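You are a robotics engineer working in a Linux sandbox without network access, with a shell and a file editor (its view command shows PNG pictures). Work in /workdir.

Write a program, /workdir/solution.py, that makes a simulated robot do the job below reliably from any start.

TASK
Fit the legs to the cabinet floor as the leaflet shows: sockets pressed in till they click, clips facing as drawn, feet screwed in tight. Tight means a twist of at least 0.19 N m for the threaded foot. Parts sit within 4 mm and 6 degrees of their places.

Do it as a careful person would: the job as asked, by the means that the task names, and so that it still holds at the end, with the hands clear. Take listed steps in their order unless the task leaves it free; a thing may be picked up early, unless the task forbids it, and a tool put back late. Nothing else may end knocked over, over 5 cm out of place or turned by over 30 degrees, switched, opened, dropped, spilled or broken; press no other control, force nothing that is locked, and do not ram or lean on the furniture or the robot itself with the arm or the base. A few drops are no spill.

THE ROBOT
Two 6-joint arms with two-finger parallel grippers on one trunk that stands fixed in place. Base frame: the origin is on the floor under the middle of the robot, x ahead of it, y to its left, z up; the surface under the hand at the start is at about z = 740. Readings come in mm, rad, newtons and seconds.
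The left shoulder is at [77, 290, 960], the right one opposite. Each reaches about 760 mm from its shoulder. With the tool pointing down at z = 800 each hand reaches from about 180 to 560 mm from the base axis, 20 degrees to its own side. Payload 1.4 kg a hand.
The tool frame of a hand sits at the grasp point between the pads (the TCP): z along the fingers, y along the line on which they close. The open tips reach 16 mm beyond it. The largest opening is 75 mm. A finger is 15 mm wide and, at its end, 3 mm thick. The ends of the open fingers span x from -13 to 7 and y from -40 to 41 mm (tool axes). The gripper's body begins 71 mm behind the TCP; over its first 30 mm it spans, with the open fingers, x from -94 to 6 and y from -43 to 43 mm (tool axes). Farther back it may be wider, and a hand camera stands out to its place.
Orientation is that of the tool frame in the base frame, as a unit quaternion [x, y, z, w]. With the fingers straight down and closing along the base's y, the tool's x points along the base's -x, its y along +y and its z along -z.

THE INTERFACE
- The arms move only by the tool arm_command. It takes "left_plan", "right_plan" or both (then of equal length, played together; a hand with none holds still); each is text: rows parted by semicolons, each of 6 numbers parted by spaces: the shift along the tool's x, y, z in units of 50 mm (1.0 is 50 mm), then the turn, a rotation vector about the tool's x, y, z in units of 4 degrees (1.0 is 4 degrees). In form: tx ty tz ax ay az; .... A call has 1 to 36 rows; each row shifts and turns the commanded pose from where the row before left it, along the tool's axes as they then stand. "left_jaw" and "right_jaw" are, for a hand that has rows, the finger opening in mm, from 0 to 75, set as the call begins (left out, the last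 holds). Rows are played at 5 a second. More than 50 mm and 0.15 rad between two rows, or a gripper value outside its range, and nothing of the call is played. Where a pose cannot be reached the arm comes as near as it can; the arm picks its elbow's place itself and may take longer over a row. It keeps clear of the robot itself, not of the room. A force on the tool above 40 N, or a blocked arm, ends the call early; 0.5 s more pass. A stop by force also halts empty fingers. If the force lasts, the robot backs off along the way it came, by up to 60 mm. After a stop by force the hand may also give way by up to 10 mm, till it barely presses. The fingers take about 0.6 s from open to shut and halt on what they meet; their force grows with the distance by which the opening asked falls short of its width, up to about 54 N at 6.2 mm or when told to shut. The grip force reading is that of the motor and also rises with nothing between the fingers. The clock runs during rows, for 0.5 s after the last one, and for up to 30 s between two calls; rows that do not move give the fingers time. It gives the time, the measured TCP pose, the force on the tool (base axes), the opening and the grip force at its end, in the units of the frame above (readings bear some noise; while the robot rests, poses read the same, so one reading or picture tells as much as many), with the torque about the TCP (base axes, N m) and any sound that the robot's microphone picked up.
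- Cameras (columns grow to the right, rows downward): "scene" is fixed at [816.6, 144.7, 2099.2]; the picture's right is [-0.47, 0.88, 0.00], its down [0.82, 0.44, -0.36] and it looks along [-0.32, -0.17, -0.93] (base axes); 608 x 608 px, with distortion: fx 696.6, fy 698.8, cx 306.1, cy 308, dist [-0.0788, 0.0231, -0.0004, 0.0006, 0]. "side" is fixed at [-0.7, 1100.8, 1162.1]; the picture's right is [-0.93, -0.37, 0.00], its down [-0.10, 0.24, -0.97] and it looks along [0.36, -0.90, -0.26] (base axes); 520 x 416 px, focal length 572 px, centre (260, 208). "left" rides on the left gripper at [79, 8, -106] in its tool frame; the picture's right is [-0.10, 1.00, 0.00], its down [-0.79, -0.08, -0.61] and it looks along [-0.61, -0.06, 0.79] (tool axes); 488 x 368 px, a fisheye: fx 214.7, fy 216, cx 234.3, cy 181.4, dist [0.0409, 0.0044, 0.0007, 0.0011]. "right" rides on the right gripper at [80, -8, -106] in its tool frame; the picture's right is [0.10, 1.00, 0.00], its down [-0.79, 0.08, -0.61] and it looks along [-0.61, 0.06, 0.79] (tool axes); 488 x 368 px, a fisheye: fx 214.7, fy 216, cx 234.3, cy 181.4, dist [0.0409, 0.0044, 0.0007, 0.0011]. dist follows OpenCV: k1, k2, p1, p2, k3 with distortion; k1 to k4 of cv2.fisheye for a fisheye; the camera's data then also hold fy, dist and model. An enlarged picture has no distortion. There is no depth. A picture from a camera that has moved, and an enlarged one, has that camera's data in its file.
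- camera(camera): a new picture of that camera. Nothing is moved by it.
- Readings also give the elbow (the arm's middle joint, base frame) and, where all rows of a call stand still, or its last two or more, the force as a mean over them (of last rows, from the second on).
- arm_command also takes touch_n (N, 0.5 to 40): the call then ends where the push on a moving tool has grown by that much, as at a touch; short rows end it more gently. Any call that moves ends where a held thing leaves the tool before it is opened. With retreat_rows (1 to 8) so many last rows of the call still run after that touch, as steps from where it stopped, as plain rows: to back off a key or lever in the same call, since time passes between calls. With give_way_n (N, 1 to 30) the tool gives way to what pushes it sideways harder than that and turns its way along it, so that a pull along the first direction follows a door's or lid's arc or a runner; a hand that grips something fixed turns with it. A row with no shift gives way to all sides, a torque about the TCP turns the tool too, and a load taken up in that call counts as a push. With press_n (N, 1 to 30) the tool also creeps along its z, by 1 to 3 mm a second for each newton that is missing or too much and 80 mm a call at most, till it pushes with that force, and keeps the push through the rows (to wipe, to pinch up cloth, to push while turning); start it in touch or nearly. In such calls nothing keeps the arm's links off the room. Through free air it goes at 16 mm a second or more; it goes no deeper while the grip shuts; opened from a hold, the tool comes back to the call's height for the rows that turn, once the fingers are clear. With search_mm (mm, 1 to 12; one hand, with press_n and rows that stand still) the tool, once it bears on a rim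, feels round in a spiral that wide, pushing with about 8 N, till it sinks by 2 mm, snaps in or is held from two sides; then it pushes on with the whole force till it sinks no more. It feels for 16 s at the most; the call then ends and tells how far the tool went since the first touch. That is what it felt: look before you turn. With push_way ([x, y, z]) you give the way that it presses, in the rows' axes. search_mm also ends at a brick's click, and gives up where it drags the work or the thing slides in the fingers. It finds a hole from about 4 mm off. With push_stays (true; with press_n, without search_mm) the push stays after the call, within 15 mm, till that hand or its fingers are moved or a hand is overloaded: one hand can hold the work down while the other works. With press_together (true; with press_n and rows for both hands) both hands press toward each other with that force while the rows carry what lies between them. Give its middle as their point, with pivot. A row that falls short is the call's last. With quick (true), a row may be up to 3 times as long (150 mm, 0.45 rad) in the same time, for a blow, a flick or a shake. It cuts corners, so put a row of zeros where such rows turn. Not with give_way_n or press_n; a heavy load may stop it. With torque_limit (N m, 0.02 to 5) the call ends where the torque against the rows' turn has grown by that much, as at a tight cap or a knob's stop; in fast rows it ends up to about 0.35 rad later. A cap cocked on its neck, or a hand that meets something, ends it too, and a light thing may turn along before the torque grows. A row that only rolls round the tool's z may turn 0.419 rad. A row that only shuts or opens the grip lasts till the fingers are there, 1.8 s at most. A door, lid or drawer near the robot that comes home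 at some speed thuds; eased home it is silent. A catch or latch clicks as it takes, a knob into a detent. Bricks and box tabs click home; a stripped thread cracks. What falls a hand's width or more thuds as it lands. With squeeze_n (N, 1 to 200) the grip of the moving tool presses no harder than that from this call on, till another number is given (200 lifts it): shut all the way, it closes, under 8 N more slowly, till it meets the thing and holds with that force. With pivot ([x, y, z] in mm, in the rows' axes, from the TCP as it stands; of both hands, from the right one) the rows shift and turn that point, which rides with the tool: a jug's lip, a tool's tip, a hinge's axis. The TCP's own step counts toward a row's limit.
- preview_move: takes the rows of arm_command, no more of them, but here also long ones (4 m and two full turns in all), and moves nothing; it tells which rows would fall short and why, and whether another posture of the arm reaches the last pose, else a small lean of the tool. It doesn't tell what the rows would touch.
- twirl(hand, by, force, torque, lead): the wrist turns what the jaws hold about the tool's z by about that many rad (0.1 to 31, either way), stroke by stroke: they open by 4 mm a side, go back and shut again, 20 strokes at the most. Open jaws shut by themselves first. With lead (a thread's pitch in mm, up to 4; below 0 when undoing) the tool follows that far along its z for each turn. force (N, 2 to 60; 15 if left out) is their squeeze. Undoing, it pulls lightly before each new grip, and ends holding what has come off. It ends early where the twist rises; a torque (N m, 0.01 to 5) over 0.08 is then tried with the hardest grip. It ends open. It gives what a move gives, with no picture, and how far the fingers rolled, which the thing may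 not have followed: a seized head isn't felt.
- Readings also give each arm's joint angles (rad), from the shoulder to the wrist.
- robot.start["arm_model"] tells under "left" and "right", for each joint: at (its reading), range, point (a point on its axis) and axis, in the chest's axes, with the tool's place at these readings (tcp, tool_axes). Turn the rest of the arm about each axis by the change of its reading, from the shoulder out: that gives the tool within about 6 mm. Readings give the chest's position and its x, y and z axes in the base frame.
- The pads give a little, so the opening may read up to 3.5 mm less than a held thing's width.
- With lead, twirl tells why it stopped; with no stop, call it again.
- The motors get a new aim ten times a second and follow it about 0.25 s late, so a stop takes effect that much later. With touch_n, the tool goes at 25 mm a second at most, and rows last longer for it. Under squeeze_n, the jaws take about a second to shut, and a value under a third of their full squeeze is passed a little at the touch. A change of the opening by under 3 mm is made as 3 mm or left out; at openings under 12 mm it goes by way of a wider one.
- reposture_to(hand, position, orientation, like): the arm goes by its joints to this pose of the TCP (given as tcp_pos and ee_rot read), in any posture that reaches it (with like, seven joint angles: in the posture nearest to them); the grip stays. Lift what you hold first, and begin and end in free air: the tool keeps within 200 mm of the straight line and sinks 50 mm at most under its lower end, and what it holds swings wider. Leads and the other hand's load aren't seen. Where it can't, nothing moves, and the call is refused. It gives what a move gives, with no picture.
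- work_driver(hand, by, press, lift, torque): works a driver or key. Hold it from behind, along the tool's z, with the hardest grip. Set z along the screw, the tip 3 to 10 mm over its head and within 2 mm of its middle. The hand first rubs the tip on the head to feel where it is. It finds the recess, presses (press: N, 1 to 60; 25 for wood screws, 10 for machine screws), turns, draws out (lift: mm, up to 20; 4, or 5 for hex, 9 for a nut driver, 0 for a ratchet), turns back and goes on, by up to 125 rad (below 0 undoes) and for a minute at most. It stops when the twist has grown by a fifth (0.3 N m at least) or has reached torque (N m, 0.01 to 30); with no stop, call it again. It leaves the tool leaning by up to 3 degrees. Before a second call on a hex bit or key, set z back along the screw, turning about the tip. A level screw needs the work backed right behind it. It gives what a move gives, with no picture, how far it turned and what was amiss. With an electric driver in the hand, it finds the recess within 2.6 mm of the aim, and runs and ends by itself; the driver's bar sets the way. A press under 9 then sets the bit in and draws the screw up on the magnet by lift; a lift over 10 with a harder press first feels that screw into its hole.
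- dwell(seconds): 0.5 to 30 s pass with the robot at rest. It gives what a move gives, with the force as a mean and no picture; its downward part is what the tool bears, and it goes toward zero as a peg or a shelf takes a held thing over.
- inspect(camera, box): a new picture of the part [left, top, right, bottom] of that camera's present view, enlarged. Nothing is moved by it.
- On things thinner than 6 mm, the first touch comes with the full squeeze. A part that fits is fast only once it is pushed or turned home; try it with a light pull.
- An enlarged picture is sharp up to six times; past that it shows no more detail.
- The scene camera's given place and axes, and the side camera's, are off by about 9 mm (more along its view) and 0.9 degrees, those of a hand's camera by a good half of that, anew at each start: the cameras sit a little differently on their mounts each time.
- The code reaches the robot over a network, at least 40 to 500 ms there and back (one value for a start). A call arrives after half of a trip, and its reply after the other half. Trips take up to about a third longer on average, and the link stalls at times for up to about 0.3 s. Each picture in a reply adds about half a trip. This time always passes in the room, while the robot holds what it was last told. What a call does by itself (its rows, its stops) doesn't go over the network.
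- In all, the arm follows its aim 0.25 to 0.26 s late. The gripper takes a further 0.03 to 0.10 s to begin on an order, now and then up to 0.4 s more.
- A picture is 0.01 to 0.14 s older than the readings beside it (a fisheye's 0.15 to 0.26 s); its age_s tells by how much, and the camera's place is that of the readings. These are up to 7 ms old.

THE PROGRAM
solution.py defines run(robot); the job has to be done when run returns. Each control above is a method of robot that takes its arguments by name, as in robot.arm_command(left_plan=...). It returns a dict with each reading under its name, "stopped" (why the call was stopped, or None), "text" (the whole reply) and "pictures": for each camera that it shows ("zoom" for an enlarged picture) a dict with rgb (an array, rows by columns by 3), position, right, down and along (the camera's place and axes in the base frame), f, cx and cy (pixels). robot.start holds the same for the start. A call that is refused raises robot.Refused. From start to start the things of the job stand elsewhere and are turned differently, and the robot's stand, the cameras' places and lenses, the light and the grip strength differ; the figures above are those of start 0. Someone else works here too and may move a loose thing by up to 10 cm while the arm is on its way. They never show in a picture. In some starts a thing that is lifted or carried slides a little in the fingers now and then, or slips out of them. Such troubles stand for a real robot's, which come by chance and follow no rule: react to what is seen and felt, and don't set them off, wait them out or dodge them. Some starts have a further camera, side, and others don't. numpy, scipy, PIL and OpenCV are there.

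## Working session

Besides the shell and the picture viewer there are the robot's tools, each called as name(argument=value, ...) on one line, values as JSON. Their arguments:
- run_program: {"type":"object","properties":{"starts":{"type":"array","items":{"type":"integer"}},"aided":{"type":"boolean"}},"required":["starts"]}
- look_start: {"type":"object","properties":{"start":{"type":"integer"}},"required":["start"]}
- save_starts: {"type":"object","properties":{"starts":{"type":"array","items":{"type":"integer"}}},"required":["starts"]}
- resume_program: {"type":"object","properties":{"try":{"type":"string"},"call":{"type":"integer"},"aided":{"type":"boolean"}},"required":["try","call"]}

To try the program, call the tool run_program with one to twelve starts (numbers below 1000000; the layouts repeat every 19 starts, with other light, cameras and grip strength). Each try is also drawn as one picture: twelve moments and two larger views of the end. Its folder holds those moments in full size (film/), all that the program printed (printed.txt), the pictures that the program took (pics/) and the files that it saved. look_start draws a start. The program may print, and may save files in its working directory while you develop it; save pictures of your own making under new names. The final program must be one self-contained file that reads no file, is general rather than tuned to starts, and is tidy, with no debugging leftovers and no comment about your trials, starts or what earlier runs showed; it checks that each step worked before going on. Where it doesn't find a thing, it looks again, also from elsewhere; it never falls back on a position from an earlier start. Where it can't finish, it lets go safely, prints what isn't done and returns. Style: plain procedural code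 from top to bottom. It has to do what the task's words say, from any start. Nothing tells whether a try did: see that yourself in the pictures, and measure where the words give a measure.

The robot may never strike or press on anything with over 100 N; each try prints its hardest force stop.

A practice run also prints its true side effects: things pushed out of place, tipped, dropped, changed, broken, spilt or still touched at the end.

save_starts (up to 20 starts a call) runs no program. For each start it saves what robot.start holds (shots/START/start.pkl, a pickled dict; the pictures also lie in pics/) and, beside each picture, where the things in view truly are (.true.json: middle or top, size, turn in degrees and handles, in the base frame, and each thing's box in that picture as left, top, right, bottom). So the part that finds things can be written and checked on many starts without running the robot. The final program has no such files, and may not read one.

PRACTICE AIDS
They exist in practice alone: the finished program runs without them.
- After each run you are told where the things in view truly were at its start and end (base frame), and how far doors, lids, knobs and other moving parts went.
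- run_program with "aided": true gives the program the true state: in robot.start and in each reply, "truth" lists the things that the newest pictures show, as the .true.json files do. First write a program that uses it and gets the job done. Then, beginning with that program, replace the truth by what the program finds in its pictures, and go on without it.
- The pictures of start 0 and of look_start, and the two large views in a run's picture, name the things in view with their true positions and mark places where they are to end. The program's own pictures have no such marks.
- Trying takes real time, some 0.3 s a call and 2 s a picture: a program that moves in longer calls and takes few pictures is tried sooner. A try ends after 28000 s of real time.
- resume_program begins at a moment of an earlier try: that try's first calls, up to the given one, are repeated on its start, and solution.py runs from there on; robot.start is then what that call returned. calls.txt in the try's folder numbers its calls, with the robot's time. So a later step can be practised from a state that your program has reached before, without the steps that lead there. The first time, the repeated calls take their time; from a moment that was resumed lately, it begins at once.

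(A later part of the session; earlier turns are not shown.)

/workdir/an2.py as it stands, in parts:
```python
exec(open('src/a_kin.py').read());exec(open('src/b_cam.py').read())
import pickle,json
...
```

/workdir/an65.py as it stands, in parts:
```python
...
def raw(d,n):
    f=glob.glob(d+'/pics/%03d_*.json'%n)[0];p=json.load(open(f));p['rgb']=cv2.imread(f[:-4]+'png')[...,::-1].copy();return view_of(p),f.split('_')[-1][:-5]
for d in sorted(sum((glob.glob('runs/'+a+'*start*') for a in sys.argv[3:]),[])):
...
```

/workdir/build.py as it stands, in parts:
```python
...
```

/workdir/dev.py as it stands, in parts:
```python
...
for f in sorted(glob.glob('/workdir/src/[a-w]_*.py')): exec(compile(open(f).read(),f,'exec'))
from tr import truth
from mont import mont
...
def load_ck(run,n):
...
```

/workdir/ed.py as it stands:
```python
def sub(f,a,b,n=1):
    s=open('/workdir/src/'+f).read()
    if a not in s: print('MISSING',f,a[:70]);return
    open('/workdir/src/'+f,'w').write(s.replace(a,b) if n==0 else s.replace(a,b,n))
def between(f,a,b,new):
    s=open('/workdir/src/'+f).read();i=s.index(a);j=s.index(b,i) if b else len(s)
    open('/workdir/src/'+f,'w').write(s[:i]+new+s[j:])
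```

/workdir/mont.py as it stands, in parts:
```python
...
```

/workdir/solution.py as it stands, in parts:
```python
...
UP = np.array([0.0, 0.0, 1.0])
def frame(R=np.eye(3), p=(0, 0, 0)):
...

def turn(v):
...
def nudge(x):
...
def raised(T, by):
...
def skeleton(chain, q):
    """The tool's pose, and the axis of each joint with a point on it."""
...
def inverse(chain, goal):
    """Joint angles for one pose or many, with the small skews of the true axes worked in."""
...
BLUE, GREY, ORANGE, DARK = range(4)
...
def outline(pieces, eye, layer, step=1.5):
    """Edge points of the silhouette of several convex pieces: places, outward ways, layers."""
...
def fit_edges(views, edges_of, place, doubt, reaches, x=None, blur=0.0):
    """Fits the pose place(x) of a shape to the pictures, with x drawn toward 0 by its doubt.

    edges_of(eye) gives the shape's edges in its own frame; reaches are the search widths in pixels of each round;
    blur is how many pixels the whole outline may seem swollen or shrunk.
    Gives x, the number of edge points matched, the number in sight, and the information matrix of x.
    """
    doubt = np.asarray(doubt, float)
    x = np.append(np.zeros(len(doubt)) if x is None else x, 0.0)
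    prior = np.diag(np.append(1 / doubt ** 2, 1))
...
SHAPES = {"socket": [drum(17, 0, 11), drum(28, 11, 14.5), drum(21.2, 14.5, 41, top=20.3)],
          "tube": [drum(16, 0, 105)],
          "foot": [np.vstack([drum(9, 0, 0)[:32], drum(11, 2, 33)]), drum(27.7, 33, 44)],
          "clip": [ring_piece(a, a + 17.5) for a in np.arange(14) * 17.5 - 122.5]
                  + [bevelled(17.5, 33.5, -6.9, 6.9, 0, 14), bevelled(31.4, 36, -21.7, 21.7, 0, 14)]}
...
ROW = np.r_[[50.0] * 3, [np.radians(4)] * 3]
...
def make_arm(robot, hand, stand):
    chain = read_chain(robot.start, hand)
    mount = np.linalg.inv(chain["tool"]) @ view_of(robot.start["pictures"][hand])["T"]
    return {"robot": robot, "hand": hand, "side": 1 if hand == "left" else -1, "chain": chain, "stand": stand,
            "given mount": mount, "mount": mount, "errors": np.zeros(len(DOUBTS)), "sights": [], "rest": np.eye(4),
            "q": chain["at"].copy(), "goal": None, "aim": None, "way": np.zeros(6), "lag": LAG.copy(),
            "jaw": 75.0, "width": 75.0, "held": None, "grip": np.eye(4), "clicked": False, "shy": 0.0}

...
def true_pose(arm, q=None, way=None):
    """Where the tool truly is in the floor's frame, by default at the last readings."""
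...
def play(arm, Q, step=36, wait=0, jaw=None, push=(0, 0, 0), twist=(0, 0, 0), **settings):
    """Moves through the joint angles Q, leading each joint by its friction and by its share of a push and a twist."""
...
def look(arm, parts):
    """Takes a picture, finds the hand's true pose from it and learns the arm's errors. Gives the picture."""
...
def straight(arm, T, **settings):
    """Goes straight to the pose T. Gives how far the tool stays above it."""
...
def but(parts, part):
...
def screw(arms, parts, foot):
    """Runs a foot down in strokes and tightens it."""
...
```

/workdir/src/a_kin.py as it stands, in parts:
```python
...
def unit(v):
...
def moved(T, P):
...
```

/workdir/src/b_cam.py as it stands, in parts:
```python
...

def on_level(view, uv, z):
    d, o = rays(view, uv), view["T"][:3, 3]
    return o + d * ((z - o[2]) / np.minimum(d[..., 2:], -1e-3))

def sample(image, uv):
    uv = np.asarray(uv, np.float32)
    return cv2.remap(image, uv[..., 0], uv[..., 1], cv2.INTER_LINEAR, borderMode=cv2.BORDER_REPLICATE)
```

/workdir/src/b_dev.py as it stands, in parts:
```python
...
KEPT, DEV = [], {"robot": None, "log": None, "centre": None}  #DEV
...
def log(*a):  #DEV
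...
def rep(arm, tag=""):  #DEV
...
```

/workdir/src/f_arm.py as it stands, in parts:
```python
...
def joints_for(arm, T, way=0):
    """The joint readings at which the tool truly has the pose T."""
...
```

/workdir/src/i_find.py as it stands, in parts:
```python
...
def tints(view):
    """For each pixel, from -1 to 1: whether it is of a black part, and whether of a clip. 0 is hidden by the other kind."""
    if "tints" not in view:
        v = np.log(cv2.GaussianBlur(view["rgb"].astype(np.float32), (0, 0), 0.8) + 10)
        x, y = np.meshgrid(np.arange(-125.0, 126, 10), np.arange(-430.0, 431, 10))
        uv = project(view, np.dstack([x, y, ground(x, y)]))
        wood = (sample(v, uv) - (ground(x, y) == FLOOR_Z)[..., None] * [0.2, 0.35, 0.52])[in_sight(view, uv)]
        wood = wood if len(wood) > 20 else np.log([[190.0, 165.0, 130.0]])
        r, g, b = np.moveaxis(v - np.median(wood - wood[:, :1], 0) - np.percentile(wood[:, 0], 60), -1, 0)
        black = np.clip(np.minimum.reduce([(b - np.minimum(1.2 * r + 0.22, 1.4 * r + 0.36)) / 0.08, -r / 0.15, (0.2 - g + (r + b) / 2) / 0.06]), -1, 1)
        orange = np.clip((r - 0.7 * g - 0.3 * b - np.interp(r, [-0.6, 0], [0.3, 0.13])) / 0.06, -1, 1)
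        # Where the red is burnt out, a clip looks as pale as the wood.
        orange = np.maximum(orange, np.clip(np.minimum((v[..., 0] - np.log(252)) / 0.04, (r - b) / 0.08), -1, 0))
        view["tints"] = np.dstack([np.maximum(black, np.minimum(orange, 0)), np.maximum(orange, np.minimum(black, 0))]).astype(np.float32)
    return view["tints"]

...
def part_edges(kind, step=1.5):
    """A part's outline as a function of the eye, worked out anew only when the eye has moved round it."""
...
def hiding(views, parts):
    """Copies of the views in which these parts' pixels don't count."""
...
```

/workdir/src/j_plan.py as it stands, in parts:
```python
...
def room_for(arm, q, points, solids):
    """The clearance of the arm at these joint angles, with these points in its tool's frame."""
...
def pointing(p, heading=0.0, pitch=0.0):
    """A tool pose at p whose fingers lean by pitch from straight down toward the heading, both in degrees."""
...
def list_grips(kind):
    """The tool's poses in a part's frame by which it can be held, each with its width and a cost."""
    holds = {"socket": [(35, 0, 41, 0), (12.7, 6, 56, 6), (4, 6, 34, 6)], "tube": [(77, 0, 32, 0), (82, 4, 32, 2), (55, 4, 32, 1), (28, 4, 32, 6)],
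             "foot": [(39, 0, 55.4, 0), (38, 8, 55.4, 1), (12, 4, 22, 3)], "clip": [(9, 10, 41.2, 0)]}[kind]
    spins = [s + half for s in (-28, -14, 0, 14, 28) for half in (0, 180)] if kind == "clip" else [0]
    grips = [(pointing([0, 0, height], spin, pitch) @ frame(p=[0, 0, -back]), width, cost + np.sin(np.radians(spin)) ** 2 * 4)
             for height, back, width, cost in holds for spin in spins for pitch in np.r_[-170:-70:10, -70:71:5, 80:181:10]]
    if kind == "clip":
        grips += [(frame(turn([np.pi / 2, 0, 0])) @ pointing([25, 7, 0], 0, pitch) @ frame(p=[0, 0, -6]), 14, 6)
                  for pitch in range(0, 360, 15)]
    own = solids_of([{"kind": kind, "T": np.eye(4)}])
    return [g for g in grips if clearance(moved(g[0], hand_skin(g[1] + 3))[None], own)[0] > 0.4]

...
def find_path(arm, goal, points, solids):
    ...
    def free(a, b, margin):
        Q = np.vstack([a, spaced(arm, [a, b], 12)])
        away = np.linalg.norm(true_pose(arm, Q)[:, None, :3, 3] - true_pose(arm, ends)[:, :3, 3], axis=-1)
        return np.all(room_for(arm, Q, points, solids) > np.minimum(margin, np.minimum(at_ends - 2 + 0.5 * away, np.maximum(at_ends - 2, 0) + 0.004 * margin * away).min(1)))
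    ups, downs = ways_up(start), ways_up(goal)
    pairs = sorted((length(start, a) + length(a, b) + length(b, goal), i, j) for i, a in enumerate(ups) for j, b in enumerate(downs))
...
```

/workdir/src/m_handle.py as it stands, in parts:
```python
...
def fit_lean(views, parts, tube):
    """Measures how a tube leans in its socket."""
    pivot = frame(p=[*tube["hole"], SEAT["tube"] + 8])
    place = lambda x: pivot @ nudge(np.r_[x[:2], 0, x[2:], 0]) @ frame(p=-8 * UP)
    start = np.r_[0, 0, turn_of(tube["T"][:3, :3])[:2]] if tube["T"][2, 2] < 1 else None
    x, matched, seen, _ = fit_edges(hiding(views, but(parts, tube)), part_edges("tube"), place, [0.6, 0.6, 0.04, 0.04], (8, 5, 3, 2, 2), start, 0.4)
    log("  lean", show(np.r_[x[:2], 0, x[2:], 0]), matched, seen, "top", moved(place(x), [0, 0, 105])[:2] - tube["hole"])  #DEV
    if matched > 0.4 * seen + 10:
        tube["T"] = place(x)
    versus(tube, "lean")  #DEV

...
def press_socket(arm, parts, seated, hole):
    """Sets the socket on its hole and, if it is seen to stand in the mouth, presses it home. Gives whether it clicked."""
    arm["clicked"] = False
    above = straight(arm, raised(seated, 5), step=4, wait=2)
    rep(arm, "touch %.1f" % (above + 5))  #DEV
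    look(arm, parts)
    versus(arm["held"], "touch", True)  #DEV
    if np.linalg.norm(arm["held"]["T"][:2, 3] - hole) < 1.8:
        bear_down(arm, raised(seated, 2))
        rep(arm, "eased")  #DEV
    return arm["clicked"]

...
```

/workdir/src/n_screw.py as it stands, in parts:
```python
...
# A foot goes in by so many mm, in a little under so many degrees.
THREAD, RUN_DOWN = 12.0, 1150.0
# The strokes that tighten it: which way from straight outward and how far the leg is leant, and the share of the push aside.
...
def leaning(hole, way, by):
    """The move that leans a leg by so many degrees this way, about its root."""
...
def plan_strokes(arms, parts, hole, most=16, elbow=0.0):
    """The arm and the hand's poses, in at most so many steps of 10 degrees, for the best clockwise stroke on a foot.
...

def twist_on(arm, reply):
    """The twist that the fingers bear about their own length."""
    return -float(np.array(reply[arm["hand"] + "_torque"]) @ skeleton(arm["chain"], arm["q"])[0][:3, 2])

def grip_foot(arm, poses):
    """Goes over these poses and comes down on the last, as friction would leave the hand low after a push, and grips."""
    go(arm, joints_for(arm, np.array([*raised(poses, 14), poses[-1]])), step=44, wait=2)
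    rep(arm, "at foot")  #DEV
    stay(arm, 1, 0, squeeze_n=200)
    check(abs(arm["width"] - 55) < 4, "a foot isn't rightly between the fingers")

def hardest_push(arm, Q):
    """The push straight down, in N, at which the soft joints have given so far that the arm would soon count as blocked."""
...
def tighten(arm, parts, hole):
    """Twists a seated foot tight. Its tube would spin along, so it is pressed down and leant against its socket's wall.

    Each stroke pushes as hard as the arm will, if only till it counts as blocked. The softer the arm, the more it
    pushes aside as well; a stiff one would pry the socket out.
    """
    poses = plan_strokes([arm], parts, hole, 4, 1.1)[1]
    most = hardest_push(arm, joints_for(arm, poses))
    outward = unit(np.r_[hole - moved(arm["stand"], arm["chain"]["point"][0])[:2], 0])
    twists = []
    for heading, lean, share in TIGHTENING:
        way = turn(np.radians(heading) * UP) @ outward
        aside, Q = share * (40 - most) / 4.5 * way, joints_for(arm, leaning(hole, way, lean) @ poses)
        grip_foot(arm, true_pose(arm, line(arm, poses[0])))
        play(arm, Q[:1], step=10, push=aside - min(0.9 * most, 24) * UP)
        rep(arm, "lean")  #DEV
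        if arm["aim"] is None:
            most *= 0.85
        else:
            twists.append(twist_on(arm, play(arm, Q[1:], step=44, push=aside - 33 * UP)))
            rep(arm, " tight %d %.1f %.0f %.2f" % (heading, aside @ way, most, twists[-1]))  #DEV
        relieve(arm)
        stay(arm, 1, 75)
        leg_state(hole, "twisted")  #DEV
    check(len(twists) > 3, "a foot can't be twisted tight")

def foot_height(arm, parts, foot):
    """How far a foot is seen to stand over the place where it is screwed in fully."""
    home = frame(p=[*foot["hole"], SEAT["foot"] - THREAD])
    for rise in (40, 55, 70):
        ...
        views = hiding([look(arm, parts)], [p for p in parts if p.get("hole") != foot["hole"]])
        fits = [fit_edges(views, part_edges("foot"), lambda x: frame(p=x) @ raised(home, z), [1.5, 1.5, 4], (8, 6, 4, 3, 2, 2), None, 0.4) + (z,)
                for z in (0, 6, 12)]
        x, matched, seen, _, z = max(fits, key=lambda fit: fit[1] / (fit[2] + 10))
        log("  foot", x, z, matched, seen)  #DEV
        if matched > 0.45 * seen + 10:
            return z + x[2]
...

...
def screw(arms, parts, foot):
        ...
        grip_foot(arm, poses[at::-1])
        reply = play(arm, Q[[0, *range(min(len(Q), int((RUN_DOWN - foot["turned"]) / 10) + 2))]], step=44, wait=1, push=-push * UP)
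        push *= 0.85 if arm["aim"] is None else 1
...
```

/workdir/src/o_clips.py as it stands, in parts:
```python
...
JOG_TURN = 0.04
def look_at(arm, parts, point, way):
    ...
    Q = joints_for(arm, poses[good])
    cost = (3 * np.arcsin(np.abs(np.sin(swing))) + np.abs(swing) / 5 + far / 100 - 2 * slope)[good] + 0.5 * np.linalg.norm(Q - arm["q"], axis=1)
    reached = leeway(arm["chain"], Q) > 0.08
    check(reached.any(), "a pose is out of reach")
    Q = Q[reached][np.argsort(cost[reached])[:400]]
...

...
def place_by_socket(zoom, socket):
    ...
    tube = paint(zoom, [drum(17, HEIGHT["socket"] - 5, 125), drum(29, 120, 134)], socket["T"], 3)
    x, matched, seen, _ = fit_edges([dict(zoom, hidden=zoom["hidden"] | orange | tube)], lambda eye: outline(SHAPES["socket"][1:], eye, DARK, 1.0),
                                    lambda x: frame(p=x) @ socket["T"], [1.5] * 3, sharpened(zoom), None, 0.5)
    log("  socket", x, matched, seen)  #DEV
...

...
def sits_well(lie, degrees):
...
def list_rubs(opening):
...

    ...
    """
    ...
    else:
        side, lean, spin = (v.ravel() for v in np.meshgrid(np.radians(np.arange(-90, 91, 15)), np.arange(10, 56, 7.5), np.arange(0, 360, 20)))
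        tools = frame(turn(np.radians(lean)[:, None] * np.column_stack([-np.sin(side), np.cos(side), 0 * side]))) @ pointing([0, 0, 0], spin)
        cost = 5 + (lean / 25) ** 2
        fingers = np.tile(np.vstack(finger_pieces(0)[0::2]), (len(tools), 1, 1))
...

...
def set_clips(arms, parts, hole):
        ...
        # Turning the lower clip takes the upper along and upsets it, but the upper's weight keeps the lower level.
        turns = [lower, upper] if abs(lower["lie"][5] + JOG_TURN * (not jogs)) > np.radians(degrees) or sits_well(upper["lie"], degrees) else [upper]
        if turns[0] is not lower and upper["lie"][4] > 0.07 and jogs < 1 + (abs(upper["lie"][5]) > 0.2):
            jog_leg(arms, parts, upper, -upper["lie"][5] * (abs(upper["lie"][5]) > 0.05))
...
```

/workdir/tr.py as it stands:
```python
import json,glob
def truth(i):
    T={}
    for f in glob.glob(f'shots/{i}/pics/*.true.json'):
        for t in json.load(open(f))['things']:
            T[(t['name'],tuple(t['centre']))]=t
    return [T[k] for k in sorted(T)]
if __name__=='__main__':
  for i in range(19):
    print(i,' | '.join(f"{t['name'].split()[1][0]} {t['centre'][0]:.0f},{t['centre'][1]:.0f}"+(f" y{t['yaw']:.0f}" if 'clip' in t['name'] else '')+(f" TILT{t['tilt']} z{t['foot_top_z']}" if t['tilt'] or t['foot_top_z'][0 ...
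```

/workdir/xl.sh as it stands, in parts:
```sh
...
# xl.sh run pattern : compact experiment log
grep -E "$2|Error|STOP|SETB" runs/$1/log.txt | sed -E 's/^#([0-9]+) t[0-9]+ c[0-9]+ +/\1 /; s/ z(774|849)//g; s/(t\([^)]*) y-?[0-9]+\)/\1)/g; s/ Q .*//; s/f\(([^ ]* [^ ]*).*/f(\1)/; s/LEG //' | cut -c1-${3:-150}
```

```bash
cd /workdir; cat > an66.py <<'E'
from dev import *
import re
done=set()
for f in sorted(glob.glob('runs/05[478]*/log.txt')):
    run=f.split('/')[1];ck=None
    for l in open(f):
        m=re.search(r'CHECKPOINT (\d+)',l)
        if m: ck=m[1]
        m=re.search(r'strokes \((85.0), (.*)\) (\w+)',l)
        if m and (run,m[2]) not in done:
            done.add((run,m[2]));hole=(85.0,float(m[2]));arms,parts,_,_=load_ck(run,ck);arm=arms[m[3]=='right'];o=[]
            for el in(0,1.1):
                p4=plan_strokes([arm],parts,hole,4,el)[1];Q4=joints_for(arm,p4)
                out=unit(np.r_[hole-moved(arm["stand"],arm["chain"]["point"][0])[:2],0]);QL=joints_for(arm,leaning(hole,out,5.3)@p4)
                o.append('p%.0f q3 %.2f lean %.2f most %.0f'%(np.degrees(np.arccos(min(1,-p4[0][2,2]))),Q4[:,2].min(),QL[:,2].min(),hardest_push(arm,Q4)))
            if o[0]!=o[1]: print(run[-3:],int(run[-3:])%19,hole[1],*o,sep=' | ')
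E
python3 an66.py
```

```text
140 | 7 | -160.0 | p25 q3 0.93 lean 0.24 most 25 | p30 q3 1.13 lean 0.78 most 23
145 | 12 | 160.0 | p30 q3 1.02 lean 0.58 most 20 | p35 q3 1.07 lean 0.69 most 18
145 | 12 | -160.0 | p20 q3 0.90 lean 0.23 most 26 | p25 q3 1.10 lean 0.75 most 24
146 | 13 | -160.0 | p15 q3 0.95 lean 0.44 most 26 | p20 q3 1.13 lean 0.80 most 24
146 | 13 | 160.0 | p35 q3 1.05 lean 0.65 most 17 | p35 q3 1.09 lean 0.72 most 17
149 | 16 | -160.0 | p30 q3 1.01 lean 0.57 most 21 | p40 q3 1.17 lean 0.85 most 17
150 | 17 | 160.0 | p5 q3 0.96 lean 0.52 most 36 | p5 q3 1.08 lean 0.74 most 34
159 | 7 | -160.0 | p25 q3 0.93 lean 0.25 most 26 | p30 q3 1.13 lean 0.78 most 24
163 | 11 | -160.0 | p20 q3 1.04 lean 0.63 most 28 | p25 q3 1.22 lean 0.92 most 26
164 | 12 | 160.0 | p30 q3 1.03 lean 0.59 most 20 | p35 q3 1.21 lean 0.90 most 18
165 | 13 | 160.0 | p30 q3 0.90 lean 0.22 most 18 | p35 q3 1.10 lean 0.74 most 17
187 | 16 | -160.0 | p30 q3 0.99 lean 0.49 most 21 | p35 q3 1.18 lean 0.85 most 19
173 | 2 | 160.0 | p15 q3 0.91 lean 0.24 most 27 | p20 q3 1.10 lean 0.75 most 25
176 | 5 | 160.0 | p20 q3 1.07 lean 0.71 most 26 | p20 q3 1.09 lean 0.74 most 26
177 | 6 | -160.0 | p5 q3 1.04 lean 0.68 most 34 | p10 q3 1.09 lean 0.75 most 34
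177 | 6 | 160.0 | p25 q3 1.03 lean 0.61 most 23 | p30 q3 1.20 lean 0.89 most 21
180 | 9 | -160.0 | p5 q3 0.91 lean 0.34 most 33 | p10 q3 1.09 lean 0.76 most 32
181 | 10 | 160.0 | p15 q3 0.97 lean 0.48 most 33 | p20 q3 1.16 lean 0.84 most 31
182 | 11 | 160.0 | p10 q3 0.97 lean 0.50 most 33 | p15 q3 1.15 lean 0.84 most 32
```

```bash
cd /workdir; n=$(grep -n "strokes (85.0, 160.0)" runs/058_start179/log.txt | head -1 | cut -d: -f1); sed -n "$n,+75p" runs/058_start179/log.txt | grep -E "turn|strokes" | sed -E 's/^#([0-9]+) t[0-9]+ c[0-9]+ +/\1 /; s/ Q \[[^]]*\]//; s/ +/ /g' | cut -c1-120; cat an61.py
```

```text
591 strokes (85.0, 160.0) left 17 pitch 10
601 turn 0.02 l [ 83.8 160.6 883.5] F [1.8, -0.3, 14.7] w 54.0 
602 LEG turn c(0 14 z796 t15 y180) t(0 0 z773 t1 y-116) f(-1 0 z859 t1 y86)
607 turn -0.00 l [ 87.2 161.1 882.5] F [2.9, -0.8, 14.6] w 53.8 
608 LEG turn c(3 13 z796 t14 y173) t(1 -1 z773 t1 y-132) f(2 -2 z857 t1 y-73)
613 turn 0.02 l [ 88. 161.4 881.7] F [2.7, -0.8, 13.8] w 53.8 
614 LEG turn c(3 13 z796 t13 y172) t(2 -1 z773 t1 y-150) f(3 -1 z855 t1 y128)
619 turn 0.06 l [ 88.7 161.5 881. ] F [-0.2, 0.3, 13.3] w 54.0 
620 LEG turn c(4 14 z796 t14 y171) t(2 -1 z773 t2 y-168) f(3 -1 z854 t2 y-32)
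625 turn 0.01 l [ 88.2 162.2 881.1] F [-0.2, 1.1, 13.4] w 54.1 
626 LEG turn c(5 12 z797 t13 y163) t(1 -1 z773 t2 y175) f(2 -2 z852 t2 y169)
631 turn 0.03 l [ 88.5 161.3 880.9] F [1.1, 0.0, 12.2] w 54.5 
632 LEG turn c(5 13 z796 t13 y164) t(2 -1 z773 t2 y157) f(3 -2 z850 t2 y9)
637 turn 0.06 l [ 89.3 160.1 880.7] F [3.5, -0.8, 14.1] w 55.1 
638 LEG turn c(6 13 z796 t14 y164) t(2 -1 z773 t3 y139) f(4 -2 z848 t3 y-151)
643 turn 0.10 l [ 80.1 163.6 882.9] F [-3.7, 1.5, 12.1] w 55.3 
644 LEG turn c(5 14 z795 t16 y161) t(0 1 z773 t2 y133) f(0 3 z848 t2 y169)
700 strokes (85.0, -160.0) right 17 pitch 0
709 turn 0.13 r [ 84. -159.6 883. ] F [3.4, 0.7, 15.7] w 54.5 
710 LEG turn t(0 0 z774 t0 y-90) f(1 0 z859 t0 y133)
715 turn 0.08 r [ 84. -159.8 883.4] F [3.1, 0.0, 16.1] w 54.5 
716 LEG turn t(0 0 z774 t0 y-99) f(0 0 z857 t0 y-26)
import re,sys,glob,numpy as np
# run-down: per leg, range of hand z, offset, tube tilt
for f in sorted(sum([glob.glob('runs/%s*/log.txt'%a) for a in sys.argv[1:]],[])):
    cur=None;out=[]
    for l in open(f):
        m=re.search(r'strokes \((.*), (.*)\) (\w)\w+ (\d+) pitch (\d+)',l)
        if m: cur=dict(h=np.array([float(m[1]),float(m[2])]),n=m[4],p=m[5],z=[],o=[],t=[],Q=[]);out.append(cur)
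        m=re.search(r' turn \S+ \w \[(.*?)\] F \[(.*?)\] Q \[(.*?)\]',l)
        if m and cur:
            p=np.array(m[1].split(),float);cur['z'].append(p[2]);cur['o'].append(np.linalg.norm(p[:2]-cur['h']));cur['Q'].append(np.hypot(*np.array(m[3].split(','),float)[:2]))
        m=re.search(r'LEG turn .*t\(\S+ \S+ z\d+ t(\d+)',l)
        if m and cur: cur['t'].append(int(m[1]))
    print(f[5:8],f[14:17],' | '.join('%+d%+d n%s p%s z%.0f-%.0f o%.0f t%d'%(*np.sign(c['h']),c['n'],c['p'],min(c['z']),max(c['z']),max(c['o']),max(c['t'] or [0])) for c in out if c['z']))
```

```bash
cd /workdir; grep -n "HEARD" runs/05[478]*/log.txt | cut -c1-120 | head -20; n=$(grep -n "HEARD.*pop" runs/058_start180/log.txt | head -1 | cut -d: -f1); sed -n "$((n-14)),+36p" runs/058_start180/log.txt | sed -E 's/^#([0-9]+) t[0-9]+ c[0-9]+ +/\1 /; s/ +/ /g' | cut -c1-170
```

```text
runs/057_start163/log.txt:235:#514 t834 c33 HEARD ['heard: thud']
runs/058_start180/log.txt:733:#717 t1255 c44 HEARD ['heard: pop']
691 turn 0.02 r [ 89.2 -152.8 860.9] F [-4.3, 1.3, 7.1] Q [0.17, -0.32, 0.08] w 52.8 
692 LEG turn t(3 1 z773 t5 y-133) f(7 3 z850 t5 y-133)
693 relieved r [ 90.2 -153. 865.7] F [4.3, 2.0, -3.7] Q [0.09, -0.26, -0.05] w 52.8 
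697 turn 0.06 r [ 88.8 -152.1 862.8] F [-3.3, 0.6, 9.6] Q [0.15, -0.3, 0.12] w 53.6 
698 LEG turn t(3 1 z773 t5 y-144) f(7 2 z848 t5 y67)
699 relieved r [ 89.3 -152.2 867.7] F [1.2, 0.6, -4.4] Q [0.13, -0.28, 0.07] w 53.6 
703 turn 0.05 r [ 90.1 -152. 859.6] F [-0.1, 0.2, 9.0] Q [0.23, -0.43, 0.13] w 53.6 
704 LEG turn t(4 1 z773 t6 y-152) f(8 3 z846 t6 y-93)
705 relieved r [ 90.6 -151.9 864.3] F [1.4, 1.4, -4.6] Q [0.19, -0.43, -0.02] w 53.6 
709 turn 0.14 r [ 76. -158.6 862. ] F [-3.5, -1.6, 11.8] Q [0.18, 0.02, 0.17] w 53.6 
710 LEG turn t(-2 1 z773 t3 y-173) f(-3 3 z848 t3 y-131)
711 relieved r [ 78. -158.6 868.2] F [-3.3, 0.2, -3.3] Q [0.02, -0.03, 0.05] w 53.6 
716 STOP stopped in row 4 (right hand): the arm was blocked; the commanded pose is now the measured one []
716 lean r [ 148.4 -155.1 911.1] F [3.0, 0.6, 5.8] Q [-0.1, -0.34, 0.0] w 54.0 ): the arm was blocked; the commanded pose is now the measured one 
717 HEARD ['heard: pop']
717 relieved r [ 162.4 -155.7 924.3] F [-12.0, -2.6, 0.0] Q [0.06, -0.79, 0.06] w 54.4 ['heard: pop']
719 LEG twisted t(21 -3 z777 t27 y-168)
721 SETBACK a foot isn't rightly between the fingers 
722 relieved r [ 96.8 -154.9 914.1] F [-8.9, -1.7, 2.8] Q [-0.01, -0.06, -0.05] w 0.0 
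725 CHECKPOINT 725 done 17
726 floor (-0.4 -0.1 0.0 | 0.0 0.0 -0.1) 215 218 [0.08 0.11]
726 SLID (-0.4 -0.1 0.0 | 0.0 0.0 -0.1)
726 strokes (85.0, -160.0) right 17 pitch 5
729 look 251/282 (-0.5 0.2 0.2 | 0.0 -0.0 -0.0) (-0.0 0.2 -0.0 | 0.0 -0.0 0.0)
730 settle 0.7 [ -0. -11. -21. -15. 1. -0.]
732 down 13.7 r [ 107.7 -159.5 901.7] F [3.84, 0.01, 6.83] Q [-0.04, -0.1, -0.08] w 75.2 
732 SETBACK the fingers met something beside a foot 
733 relieved r [ 107.6 -160.3 902.6] F [3.0, -0.1, 4.8] Q [0.0, -0.14, 0.01] w 75.2 
736 CHECKPOINT 736 done 17
737 floor (-0.0 0.0 0.0 | 0.0 0.0 0.0) 215 218 [0.08 0.11]
737 strokes (85.0, -160.0) right 17 pitch 10
740 look 288/328 (-0.1 0.0 0.1 | 0.0 0.1 -0.1) (0.1 -0.1 0.0 | -0.0 0.1 -0.0)
741 settle 1.0 [ 1. -2. -5. -4. 2. -2.]
742 down 16.2 r [ 104.8 -155.8 904.2] F [1.91, -0.08, 6.35] Q [0.04, -0.08, -0.07] w 75.2 
742 SETBACK the fingers met something beside a foot 
743 relieved r [ 106.1 -156.9 904.3] F [-0.2, -0.1, 3.1] Q [0.01, -0.16, -0.03] w 75.2 
746 CHECKPOINT 746 done 17
```

```bash
cd /workdir; python3 - <<'E'
from ed import *
sub('n_screw.py','12.0, 1150.0','12.0, 1180.0')
E
python3 build.py final; cp solution.py /tmp/final.py; grep -n "DEV\|log(\|rep(\|keep(\|versus\|leg_state\|show(\|checkpoint" /tmp/final.py; python3 -m pyflakes /tmp/final.py 2>&1 | head; python3 - <<'E'
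import ast,re,builtins
s=open('/tmp/final.py').read();t=ast.parse(s)
names=[n.id for n in ast.walk(t) if isinstance(n,ast.Name) and isinstance(n.ctx,ast.Load)]
top=[n.name for n in t.body if isinstance(n,ast.FunctionDef)]+[x.id for n in t.body if isinstance(n,ast.Assign) for x in ast.walk(n) if isinstance(x,ast.Name) and isinstance(x.ctx,ast.Store)]
print('unused top',[n for n in top if n not in names])
for f in t.body:
    if isinstance(f,ast.FunctionDef):
        st={x.id for x in ast.walk(f) if isinstance(x,ast.Name) and isinstance(x.ctx,ast.Store)}|{a.arg for x in ast.walk(f) if isinstance(x,ast.arguments) for a in x.args+([x.kwarg] if x.kwarg else [])}|{x.name for x in ast.walk(f) if isinstance(x,(ast.FunctionDef,ast.ExceptHandler)) and x is not f}
        ld={x.id for x in ast.walk(f) if isinstance(x,ast.Name) and isinstance(x.ctx,ast.Load)}
        u=st-ld-{'_',None};m=ld-st-set(top)-set(dir(builtins))-{'np','cv2','itertools','Rot','ConvexHull'}
        if u or m: print(f.name,'unused',u,'undefined',m)
print(max(len(l) for l in s.split('\n')),sum(len(l)>140 for l in s.split('\n')))
E
ls -la --time-style=full-iso runs/058_start171/pics/000_left.png runs/058_start178/log.txt runs/058_start171/log.txt runs/058_start186/log.txt; cat watch.sh
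```

```text
1919 lines
165:        v = np.log(cv2.GaussianBlur(view["rgb"].astype(np.float32), (0, 0), 0.6) + 60)
401:    rgb = np.log(sample(view["rgb"], project(view, np.dstack([x, y, np.full(x.shape, FLOOR_Z)]))).astype(np.float32) + 40)
698:        v = np.log(cv2.GaussianBlur(view["rgb"].astype(np.float32), (0, 0), 0.8) + 10)
702:        wood = wood if len(wood) > 20 else np.log([[190.0, 165.0, 130.0]])
707:        orange = np.maximum(orange, np.clip(np.minimum((v[..., 0] - np.log(252)) / 0.04, (r - b) / 0.08), -1, 0))
754:            band, shaft, *beside = np.log(np.median(sample(view["rgb"], uv), 1) + 10)
python3.13: No module named pyflakes
unused top ['on_level', 'run']
locate unused {'eye'} undefined set()
floor_slide unused {'eye'} undefined set()
press_socket unused {'above'} undefined set()
screw unused {'reply'} undefined set()
173 10
-rw-r--r-- 1 agent agent 107544 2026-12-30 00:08:24.803537057 +0000 runs/058_start171/log.txt
-rw-r--r-- 1 agent agent 293248 1970-01-01 00:00:00.000000000 +0000 runs/058_start171/pics/000_left.png
-rw-r--r-- 1 agent agent 182491 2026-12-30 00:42:42.896594075 +0000 runs/058_start178/log.txt
-rw-r--r-- 1 agent agent 144859 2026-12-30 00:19:50.000810376 +0000 runs/058_start186/log.txt
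#!/bin/bash
# watch.sh run seconds : touches STOP on many refusals or after so many seconds
for i in $(seq 1 $(($2/20))); do sleep 20
 n=$(cat /workdir/runs/$1_start*/log.txt /tmp/*/log.txt 2>/dev/null | grep -c "REFUSED"); [ "$n" -gt 15 ] && break
 [ -e /workdir/runs/$1.over ] && exit
done; touch /workdir/STOP
```

```bash
cd /workdir; grep -ln "on_level" *.py | head -3; python3 - <<'E'
from ed import *
between('b_cam.py','def on_level','def sample','')
sub('m_handle.py','''    above = straight(arm, raised(seated, 5), step=4, wait=2)
    rep(arm, "touch %.1f" % (above + 5))  #DEV
''','''    straight(arm, raised(seated, 5), step=4, wait=2)
    rep(arm, "touch %.1f" % (true_pose(arm)[2, 3] - seated[2, 3]))  #DEV
''')
between('n_screw.py','def twist_on','def grip_foot','')
open('src/b_dev.py','a').write('''def twist_on(arm): return -float(np.array(arm["reply"][arm["hand"] + "_torque"]) @ skeleton(arm["chain"], arm["q"])[0][:3, 2])  #DEV
''')
sub('n_screw.py','''    twists = []
''','''    strokes = 0
''')
sub('n_screw.py','''            twists.append(twist_on(arm, play(arm, Q[1:], step=44, push=aside - 33 * UP)))
            rep(arm, " tight %d %.1f %.0f %.2f" % (heading, aside @ way, most, twists[-1]))  #DEV
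''','''            play(arm, Q[1:], step=44, push=aside - 33 * UP)
            strokes += 1
            rep(arm, " tight %d %.1f %.0f %.2f" % (heading, aside @ way, most, twist_on(arm)))  #DEV
''')
sub('n_screw.py','len(twists) > 3','strokes > 3')
sub('n_screw.py','        reply = play(arm, Q[[0','        play(arm, Q[[0')
sub('n_screw.py','twist_on(arm, reply)','twist_on(arm)')
E
python3 build.py final; awk 'length>140{print FILENAME": "FNR": "length": "substr($0,1,60)}' solution.py; sed -n '/^def grip_foot/,/^def foot_height/p' solution.py; grep -n "rays(" solution.py
```

```text
an6.py
an9.py
solution.py
1912 lines
solution.py: 700: 151:         black = np.clip(np.minimum.reduce([(b - np.minimum(1
solution.py: 952: 147:     holds = {"socket": [(35, 0, 41, 0), (12.7, 6, 56, 6), (4
solution.py: 1076: 173:         return np.all(room_for(arm, Q, points, solids) > np.
solution.py: 1333: 148:     x, matched, seen, _ = fit_edges(hiding(views, but(parts,
solution.py: 1547: 145:         fits = [fit_edges(views, part_edges("foot"), lambda 
solution.py: 1602: 144:     cost = (3 * np.arcsin(np.abs(np.sin(swing))) + np.abs(sw
solution.py: 1617: 147:     x, matched, seen, _ = fit_edges([dict(zoom, hidden=zoom[
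solution.py: 1669: 142:         side, lean, spin = (v.ravel() for v in np.meshgrid(n
solution.py: 1670: 141:         tools = frame(turn(np.radians(lean)[:, None] * np.co
solution.py: 1796: 149:         turns = [lower, upper] if abs(lower["lie"][5] + JOG_
def grip_foot(arm, poses):
    """Goes over these poses and comes down on the last, as friction would leave the hand low after a push, and grips."""
    go(arm, joints_for(arm, np.array([*raised(poses, 14), poses[-1]])), step=44, wait=2)
    stay(arm, 1, 0, squeeze_n=200)
    check(abs(arm["width"] - 55) < 4, "a foot isn't rightly between the fingers")

def hardest_push(arm, Q):
    """The push straight down, in N, at which the soft joints have given so far that the arm would soon count as blocked."""
    give = np.sum(forward(arm["chain"], Q)[1][:, 2] ** 2 / STIFFNESS, 1).max() / 1000
    return min(36, 112 / give)

def tighten(arm, parts, hole):
    """Twists a seated foot tight. Its tube would spin along, so it is pressed down and leant against its socket's wall.

    Each stroke pushes as hard as the arm will, if only till it counts as blocked. The softer the arm, the more it
    pushes aside as well; a stiff one would pry the socket out.
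    """
    poses = plan_strokes([arm], parts, hole, 4, 1.1)[1]
    most = hardest_push(arm, joints_for(arm, poses))
    outward = unit(np.r_[hole - moved(arm["stand"], arm["chain"]["point"][0])[:2], 0])
    strokes = 0
    for heading, lean, share in TIGHTENING:
        way = turn(np.radians(heading) * UP) @ outward
        aside, Q = share * (40 - most) / 4.5 * way, joints_for(arm, leaning(hole, way, lean) @ poses)
        grip_foot(arm, true_pose(arm, line(arm, poses[0])))
        play(arm, Q[:1], step=10, push=aside - min(0.9 * most, 24) * UP)
        if arm["aim"] is None:
            most *= 0.85
        else:
            play(arm, Q[1:], step=44, push=aside - 33 * UP)
            strokes += 1
        relieve(arm)
        stay(arm, 1, 75)
    check(strokes > 3, "a foot can't be twisted tight")

def foot_height(arm, parts, foot):
134:def rays(view, uv):
947:    heading, pitch = np.broadcast_arrays(np.radians(heading), np.radians(pitch))
```

```bash
cd /workdir; python3 - <<'E'
from ed import *
s=open('src/b_cam.py').read();i=s.index('def rays');j=s.index('def sample');open('old_rays.py','w').write(s[i:j])
between('b_cam.py','def rays','def sample','')
sub('i_find.py','''        black = np.clip(np.minimum.reduce([(b - np.minimum(1.2 * r + 0.22, 1.4 * r + 0.36)) / 0.08, -r / 0.15, (0.2 - g + (r + b) / 2) / 0.06]), -1, 1)
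''','''        bluer = b - np.minimum(1.2 * r + 0.22, 1.4 * r + 0.36)
        black = np.clip(np.minimum.reduce([bluer / 0.08, -r / 0.15, (0.2 - g + (r + b) / 2) / 0.06]), -1, 1)
''')
sub('j_plan.py','''(4, 6, 34, 6)], "tube": [''','''(4, 6, 34, 6)],
             "tube": [''')
sub('j_plan.py','''        return np.all(room_for(arm, Q, points, solids) > np.minimum(margin, np.minimum(at_ends - 2 + 0.5 * away, np.maximum(at_ends - 2, 0) + 0.004 * margin * away).min(1)))
''','''        near_ends = np.minimum(at_ends - 2 + 0.5 * away, np.maximum(at_ends - 2, 0) + 0.004 * margin * away).min(1)
        return np.all(room_for(arm, Q, points, solids) > np.minimum(margin, near_ends))
''')
sub('m_handle.py','''    x, matched, seen, _ = fit_edges(hiding(views, but(parts, tube)), part_edges("tube"), place, [0.6''','''    views = hiding(views, but(parts, tube))
    x, matched, seen, _ = fit_edges(views, part_edges("tube"), place, [0.6''')
sub('n_screw.py','''        fits = [fit_edges(views, part_edges("foot"), lambda x: frame(p=x) @ raised(home, z), [1.5, 1.5, 4], (8, 6, 4, 3, 2, 2), None, 0.4) + (z,)
                for z in (0, 6, 12)]
''','''        fits = [fit_edges(views, part_edges("foot"), lambda x: frame(p=x) @ raised(home, z), [1.5, 1.5, 4], (8, 6, 4, 3, 2, 2), None, 0.4)
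                + (z,) for z in (0, 6, 12)]
''')
sub('o_clips.py','''    cost = (3 * np.arcsin(np.abs(np.sin(swing))) + np.abs(swing) / 5 + far / 100 - 2 * slope)[good] + 0.5 * np.linalg.norm(Q - arm["q"], axis=1)
''','''    cost = (3 * np.arcsin(np.abs(np.sin(swing))) + np.abs(swing) / 5 + far / 100 - 2 * slope)[good]
    cost += 0.5 * np.linalg.norm(Q - arm["q"], axis=1)
''')
sub('o_clips.py','''    x, matched, seen, _ = fit_edges([dict(zoom, hidden=zoom["hidden"] | orange | tube)], lambda eye: outline(SHAPES["socket"][1:], eye, DARK, 1.0),
''','''    bare = dict(zoom, hidden=zoom["hidden"] | orange | tube)
    x, matched, seen, _ = fit_edges([bare], lambda eye: outline(SHAPES["socket"][1:], eye, DARK, 1.0),
''')
sub('o_clips.py','''        side, lean, spin = (v.ravel() for v in np.meshgrid(np.radians(np.arange(-90, 91, 15)), np.arange(10, 56, 7.5), np.arange(0, 360, 20)))
        tools = frame(turn(np.radians(lean)[:, None] * np.column_stack([-np.sin(side), np.cos(side), 0 * side]))) @ pointing([0, 0, 0], spin)
''','''        side, lean, spin = (v.ravel() for v in np.meshgrid(np.arange(-90, 91, 15), np.arange(10, 56, 7.5), np.arange(0, 360, 20)))
        axes = turn(np.outer(np.radians(side), UP))[:, :, 1]
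        tools = frame(turn(np.radians(lean)[:, None] * axes)) @ pointing([0, 0, 0], spin)
''')
sub('o_clips.py','''        turns = [lower, upper] if abs(lower["lie"][5] + JOG_TURN * (not jogs)) > np.radians(degrees) or sits_well(upper["lie"], degrees) else [upper]
''','''        astray = abs(lower["lie"][5] + JOG_TURN * (not jogs)) > np.radians(degrees)
        turns = [lower, upper] if astray or sits_well(upper["lie"], degrees) else [upper]
''')
E
python3 - <<'E'
import glob,numpy as np
def load(d):
    g={}
    for f in sorted(glob.glob(d+'/[a-w]_*.py')): exec(compile(open(f).read(),f,'exec'),g)
    return g
a,b=load('/workdir/src'),load('/workdir/src_old_ctx17')
print([np.allclose(x,y) for o in(0,75) for x,y in zip(a['RUBS'][o],b['RUBS'][o])],[len(a['GRIPS'][k])==len(b['GRIPS'][k]) for k in a['GRIPS']])
E
python3 build.py final;  python3 - <<'E'
import ast,builtins
s=open('/workdir/solution.py').read();t=ast.parse(s)
names=[n.id for n in ast.walk(t) if isinstance(n,ast.Name) and isinstance(n.ctx,ast.Load)]
top=[n.name for n in t.body if isinstance(n,ast.FunctionDef)]+[x.id for n in t.body if isinstance(n,ast.Assign) for x in ast.walk(n) if isinstance(x,ast.Name) and isinstance(x.ctx,ast.Store)]
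print('unused top',[n for n in top if n not in names])
for f in t.body:
    if isinstance(f,ast.FunctionDef):
        st={x.id for x in ast.walk(f) if isinstance(x,ast.Name) and isinstance(x.ctx,ast.Store)}|{a.arg for x in ast.walk(f) if isinstance(x,ast.arguments) for a in x.args+([x.kwarg] if x.kwarg else [])}|{x.name for x in ast.walk(f) if isinstance(x,(ast.FunctionDef,ast.ExceptHandler)) and x is not f}
        ld={x.id for x in ast.walk(f) if isinstance(x,ast.Name) and isinstance(x.ctx,ast.Load)}
        u=st-ld-{'_',None,'eye'};m=ld-st-set(top)-set(dir(builtins))-{'np','cv2','itertools','Rot','ConvexHull'}
        if u or m: print(f.name,'unused',u,'undefined',m)
print(max(len(l) for l in s.split('\n')))
E
```

```text
[True, True, True, True, True, True] [True, True, True, True]
1902 lines
unused top ['run']
140
```

```bash
cd /workdir; cat > lint.py <<'E'
import ast,builtins
s=open('/workdir/solution.py').read();t=ast.parse(s)
names=[n.id for n in ast.walk(t) if isinstance(n,ast.Name) and isinstance(n.ctx,ast.Load)]
top=[n.name for n in t.body if isinstance(n,ast.FunctionDef)]+[x.id for n in t.body if isinstance(n,ast.Assign) for x in ast.walk(n) if isinstance(x,ast.Name) and isinstance(x.ctx,ast.Store)]
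print('unused top',[n for n in top if n not in names])
for f in t.body:
    if isinstance(f,ast.FunctionDef):
        st={x.id for x in ast.walk(f) if isinstance(x,ast.Name) and isinstance(x.ctx,ast.Store)}|{a.arg for x in ast.walk(f) if isinstance(x,ast.arguments) for a in x.args+([x.kwarg] if x.kwarg else [])}|{x.name for x in ast.walk(f) if isinstance(x,(ast.FunctionDef,ast.ExceptHandler)) and x is not f}
        ld={x.id for x in ast.walk(f) if isinstance(x,ast.Name) and isinstance(x.ctx,ast.Load)}
        u=st-ld-{'_',None,'eye'};m=ld-st-set(top)-set(dir(builtins))-{'np','cv2','itertools','Rot','ConvexHull'}
        if u or m: print(f.name,'unused',u,'undefined',m)
print('longest',max(len(l) for l in s.split('\n')))
E
cat > an67.py <<'E'
from dev import *
import re
def order(arm,control,**k):
    h=arm['hand']
    if control=='reposture_to': arm['cmd']=np.array(k['like'])[arm['chain']['used']]
    else:
        T=skeleton(arm['chain'],arm['cmd'])[0];rows=np.array([r.split() for r in k[h+'_plan'].split(';')],float)*ROW;tr=[]
        for r in rows: T=T@nudge(r);tr.append(true_pose(arm,inverse(arm['chain'],T))[:3,3]-[*hole,888])
        arm['cmd']=inverse(arm['chain'],T)
        if len(rows)>3 and VERB: print(len(rows),np.round(tr).astype(int).tolist())
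        if h+'_jaw' in k: arm['width']=max(55,k[h+'_jaw'])
    arm['q']=arm['cmd'];arm['reply']={'stopped':None,'text':'',h+'_torque':[0,0,0]};return arm['reply']
rep=lambda *a:0
def come_to_foot(arms,arm,parts,pose): arm['q']=arm['goal']=arm['aim']=arm['cmd']=joints_for(arm,pose)
foot_height=lambda *a:0
L=open('runs/058_start180/log.txt').read();ck=re.findall(r'CHECKPOINT (\d+) done 17',L)[0]
arms,parts,_,_=load_ck('058_start180',ck);foot=[p for p in parts if p['kind']=='foot' and not p.get('tight')][0];hole=foot['hole'];foot['turned']=900;VERB=1
screw(arms,parts,foot)
E
python3 an67.py | cut -c1-260 | head -12; python3 - <<'E'
exec(open('/workdir/dev.py').read().replace("from tr import truth","import sys;sys.path.insert(0,'/workdir');from tr import truth"))
# smoke test of look() on recorded pictures
d='/workdir/runs/058_start186'
class R:
    start=pickle.load(open('/workdir/shots/96/start.pkl','rb')) if os.path.exists('/workdir/shots/96/start.pkl') else None
    def camera(s,camera):
        f=glob.glob(d+'/pics/%03d_*.json'%s.n)[0];p=json.load(open(f));p['rgb']=cv2.imread(f[:-4]+'png')[...,::-1].copy();return {'pictures':{camera:p}}
arm=load_ck('058_start186',44)[0][0];r=R();arm.update(robot=r,sights=[],errors=0*arm['errors'],rest=np.eye(4),mount=arm['given mount'],width=75)
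for r.n in (12,14,18,20,22,24,26): look(arm,[])
E
```

```text
strokes (85.0, -160.0) right 17 pitch 10Traceback (most recent call last):
  File "/workdir/an67.py", line 18, in <module>
    screw(arms,parts,foot)
    ~~~~~^^^^^^^^^^^^^^^^^
  File "/workdir/src/n_screw.py", line 107, in screw
    come_to_foot(arms, arm, parts, poses[0])
    ~~~~~~~~~~~~^^^^^^^^^^^^^^^^^^^^^^^^^^^^
  File "/workdir/src/n_screw.py", line 96, in come_to_foot
    park(arms, parts, arm)
    ~~~~^^^^^^^^^^^^^^^^^^
  File "/workdir/src/k_travel.py", line 56, in park
    travel(arm, parts, PARKED, 2)
    ~~~~~~^^^^^^^^^^^^^^^^^^^^^^^
  File "/workdir/src/k_travel.py", line 42, in travel
    go(arm, path, wait=wait, jaw=None if cramped else jaw)
    ~~^^^^^^^^^^^^^^^^^^^^^^^^^^^^^^^^^^^^^^^^^^^^^^^^^^^^
  File "/workdir/src/k_travel.py", line 10, in go
    reply = play(arm, Q, **settings)
  File "/workdir/src/g_move.py", line 57, in play
    reply = order(arm, "arm_command", **{hand + "_plan": as_plan(rows[first:first + 36])}, **settings)
  File "/workdir/src/f_arm.py", line 20, in order
    reply = getattr(arm["robot"], control)(**settings)
                    ~~~^^^^^^^^^
KeyError: 'robot'
Traceback (most recent call last):
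  File "<stdin>", line 8, in <module>
  File "<string>", line 43, in load_ck
IndexError: list index out of range
```

```bash
cd /workdir; sed -i "1s/.*/exec(open('dev.py').read())/" an67.py; python3 an67.py 2>&1 | cut -c1-260 | head -12; cat > an68.py <<'E'
exec(open('/workdir/dev.py').read())
import re
d='/workdir/runs/058_start186'
class R:
    n=0;clock=0
    def camera(s,camera):
        f=glob.glob(d+'/pics/%03d_*.json'%s.n)[0];p=json.load(open(f));p['rgb']=cv2.imread(f[:-4]+'png')[...,::-1].copy();return {'pictures':{camera:p}}
arm=load_ck('058_start186',re.search(r'CHECKPOINT (\d+)',open(d+'/log.txt').read())[1])[0][0];r=R();arm.update(robot=r,sights=[],errors=0*arm['errors'],rest=np.eye(4),mount=arm['given mount'],width=75)
for r.n in sorted(int(os.path.basename(f)[:3]) for f in glob.glob(d+'/pics/0[0-3]?_left.json'))[1:]: look(arm,[])
E
python3 an68.py
```

```text
strokes (85.0, -160.0) right 17 pitch 10
5 [[4, -3, 32], [2, -3, 9], [-1, -4, -13], [-1, -4, -13], [-1, -4, -13]]
36 [[-19, -6, -42], [-39, -8, -68], [-39, -8, -68], [-30, -6, -62], [-30, -6, -62], [-30, -6, -62], [-29, -6, -62], [-29, -6, -62], [-29, -6, -62], [-29, -6, -62], [-28, -6, -62], [-28, -6, -62], [-28, -6, -62], [-27, -7, -62], [-27, -7, -62], [-27, -7, -62], 
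36 [[4, -3, 32], [7, 6, 32], [7, 5, 32], [7, 5, 32], [7, 5, 32], [7, 5, 32], [7, 5, 32], [7, 5, 32], [7, 5, 32], [7, 5, 32], [7, 5, 32], [7, 5, 32], [7, 5, 32], [7, 5, 32], [7, 5, 32], [0, 4, 24], [0, 4, 24], [0, 4, 24], [0, 4, 24], [-5, 3, 24], [-5, 3, 24], [
30 [[-21, 1, -42], [-40, -2, -68], [-40, -2, -68], [-31, -2, -62], [-31, -2, -62], [-30, -6, -62], [-29, -6, -62], [-29, -6, -62], [-29, -6, -62], [-29, -6, -62], [-28, -6, -62], [-28, -6, -62], [-28, -6, -62], [-27, -7, -62], [-27, -7, -62], [-27, -7, -62], [
11 [[1, -3, -6], [5, 5, -6], [5, 5, -6], [5, 5, -6], [5, 5, -6], [5, 5, -6], [5, 5, -6], [5, 5, -6], [5, 5, -6], [-4, 3, -14], [-3, 3, -14]]
9 [[0, 4, 9], [1, 4, 32], [-6, 3, 23], [-6, 3, 23], [-6, 3, 23], [-6, 4, 23], [-4, 4, -15], [-4, 4, -15], [-4, 4, -15]]
4 [[-16, 0, -48], [-31, -5, -80], [-22, -3, -81], [-15, -3, -83]]
8 [[-24, -6, -111], [-23, -7, -111], [-23, -7, -111], [-22, -8, -111], [-27, -9, -109], [-26, -10, -109], [-26, -10, -109], [-25, -11, -110]]
12 [[10, 8, 34], [8, 7, 26], [7, 7, 25], [6, 6, 25], [5, 6, 25], [4, 6, 25], [3, 6, 25], [1, 5, 25], [0, 5, 24], [-3, 4, -13], [-3, 4, -13], [-3, 4, -13]]
4 [[-24, 3, -47], [-47, 2, -77], [-47, 6, -78], [-47, 10, -79]]
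8 [[-61, 5, -104], [-60, 5, -104], [-60, 4, -104], [-59, 4, -104], [-63, 2, -102], [-63, 2, -102], [-63, 1, -102], [-62, 1, -102]]
  look 317/383 (8.5 41.4 -3.2 | 0.5 -0.8 -5.4) (8.5 41.4 -3.2 | 0.5 -0.8 -5.4)
  look 244/300 (1.9 3.9 -0.9 | -0.0 0.9 -0.4) (2.4 3.5 -0.5 | -0.0 0.6 -0.3)
  look 355/400 (0.2 -3.3 -0.0 | 0.2 -0.5 0.3) (-0.1 -2.8 -0.2 | 0.2 -0.3 0.3)
  look 204/226 (-0.3 2.8 -3.0 | 0.1 0.0 0.1) (-0.2 2.4 -2.4 | 0.1 -0.0 0.1)
  look 395/463 (-8.1 1.5 -0.6 | 0.5 -0.2 -0.2) (-7.3 1.4 -0.4 | 0.4 -0.3 -0.2)
  look 303/323 (-3.0 -0.4 -0.8 | -0.2 0.2 0.0) (-2.3 -0.5 -0.4 | -0.2 0.1 0.0)
  look 186/210 (1.0 1.1 -2.0 | -0.2 -0.4 0.2) (0.5 1.4 -1.4 | -0.0 -0.3 0.1)
```

```bash
cd /workdir; echo '{"until":99,"tmax":5500}' > dev.json; rm -f STOP exp.py; python3 build.py; (setsid nohup ./watch.sh 059 8400 >/dev/null 2>&1 &)
```

```text
2060 lines
```

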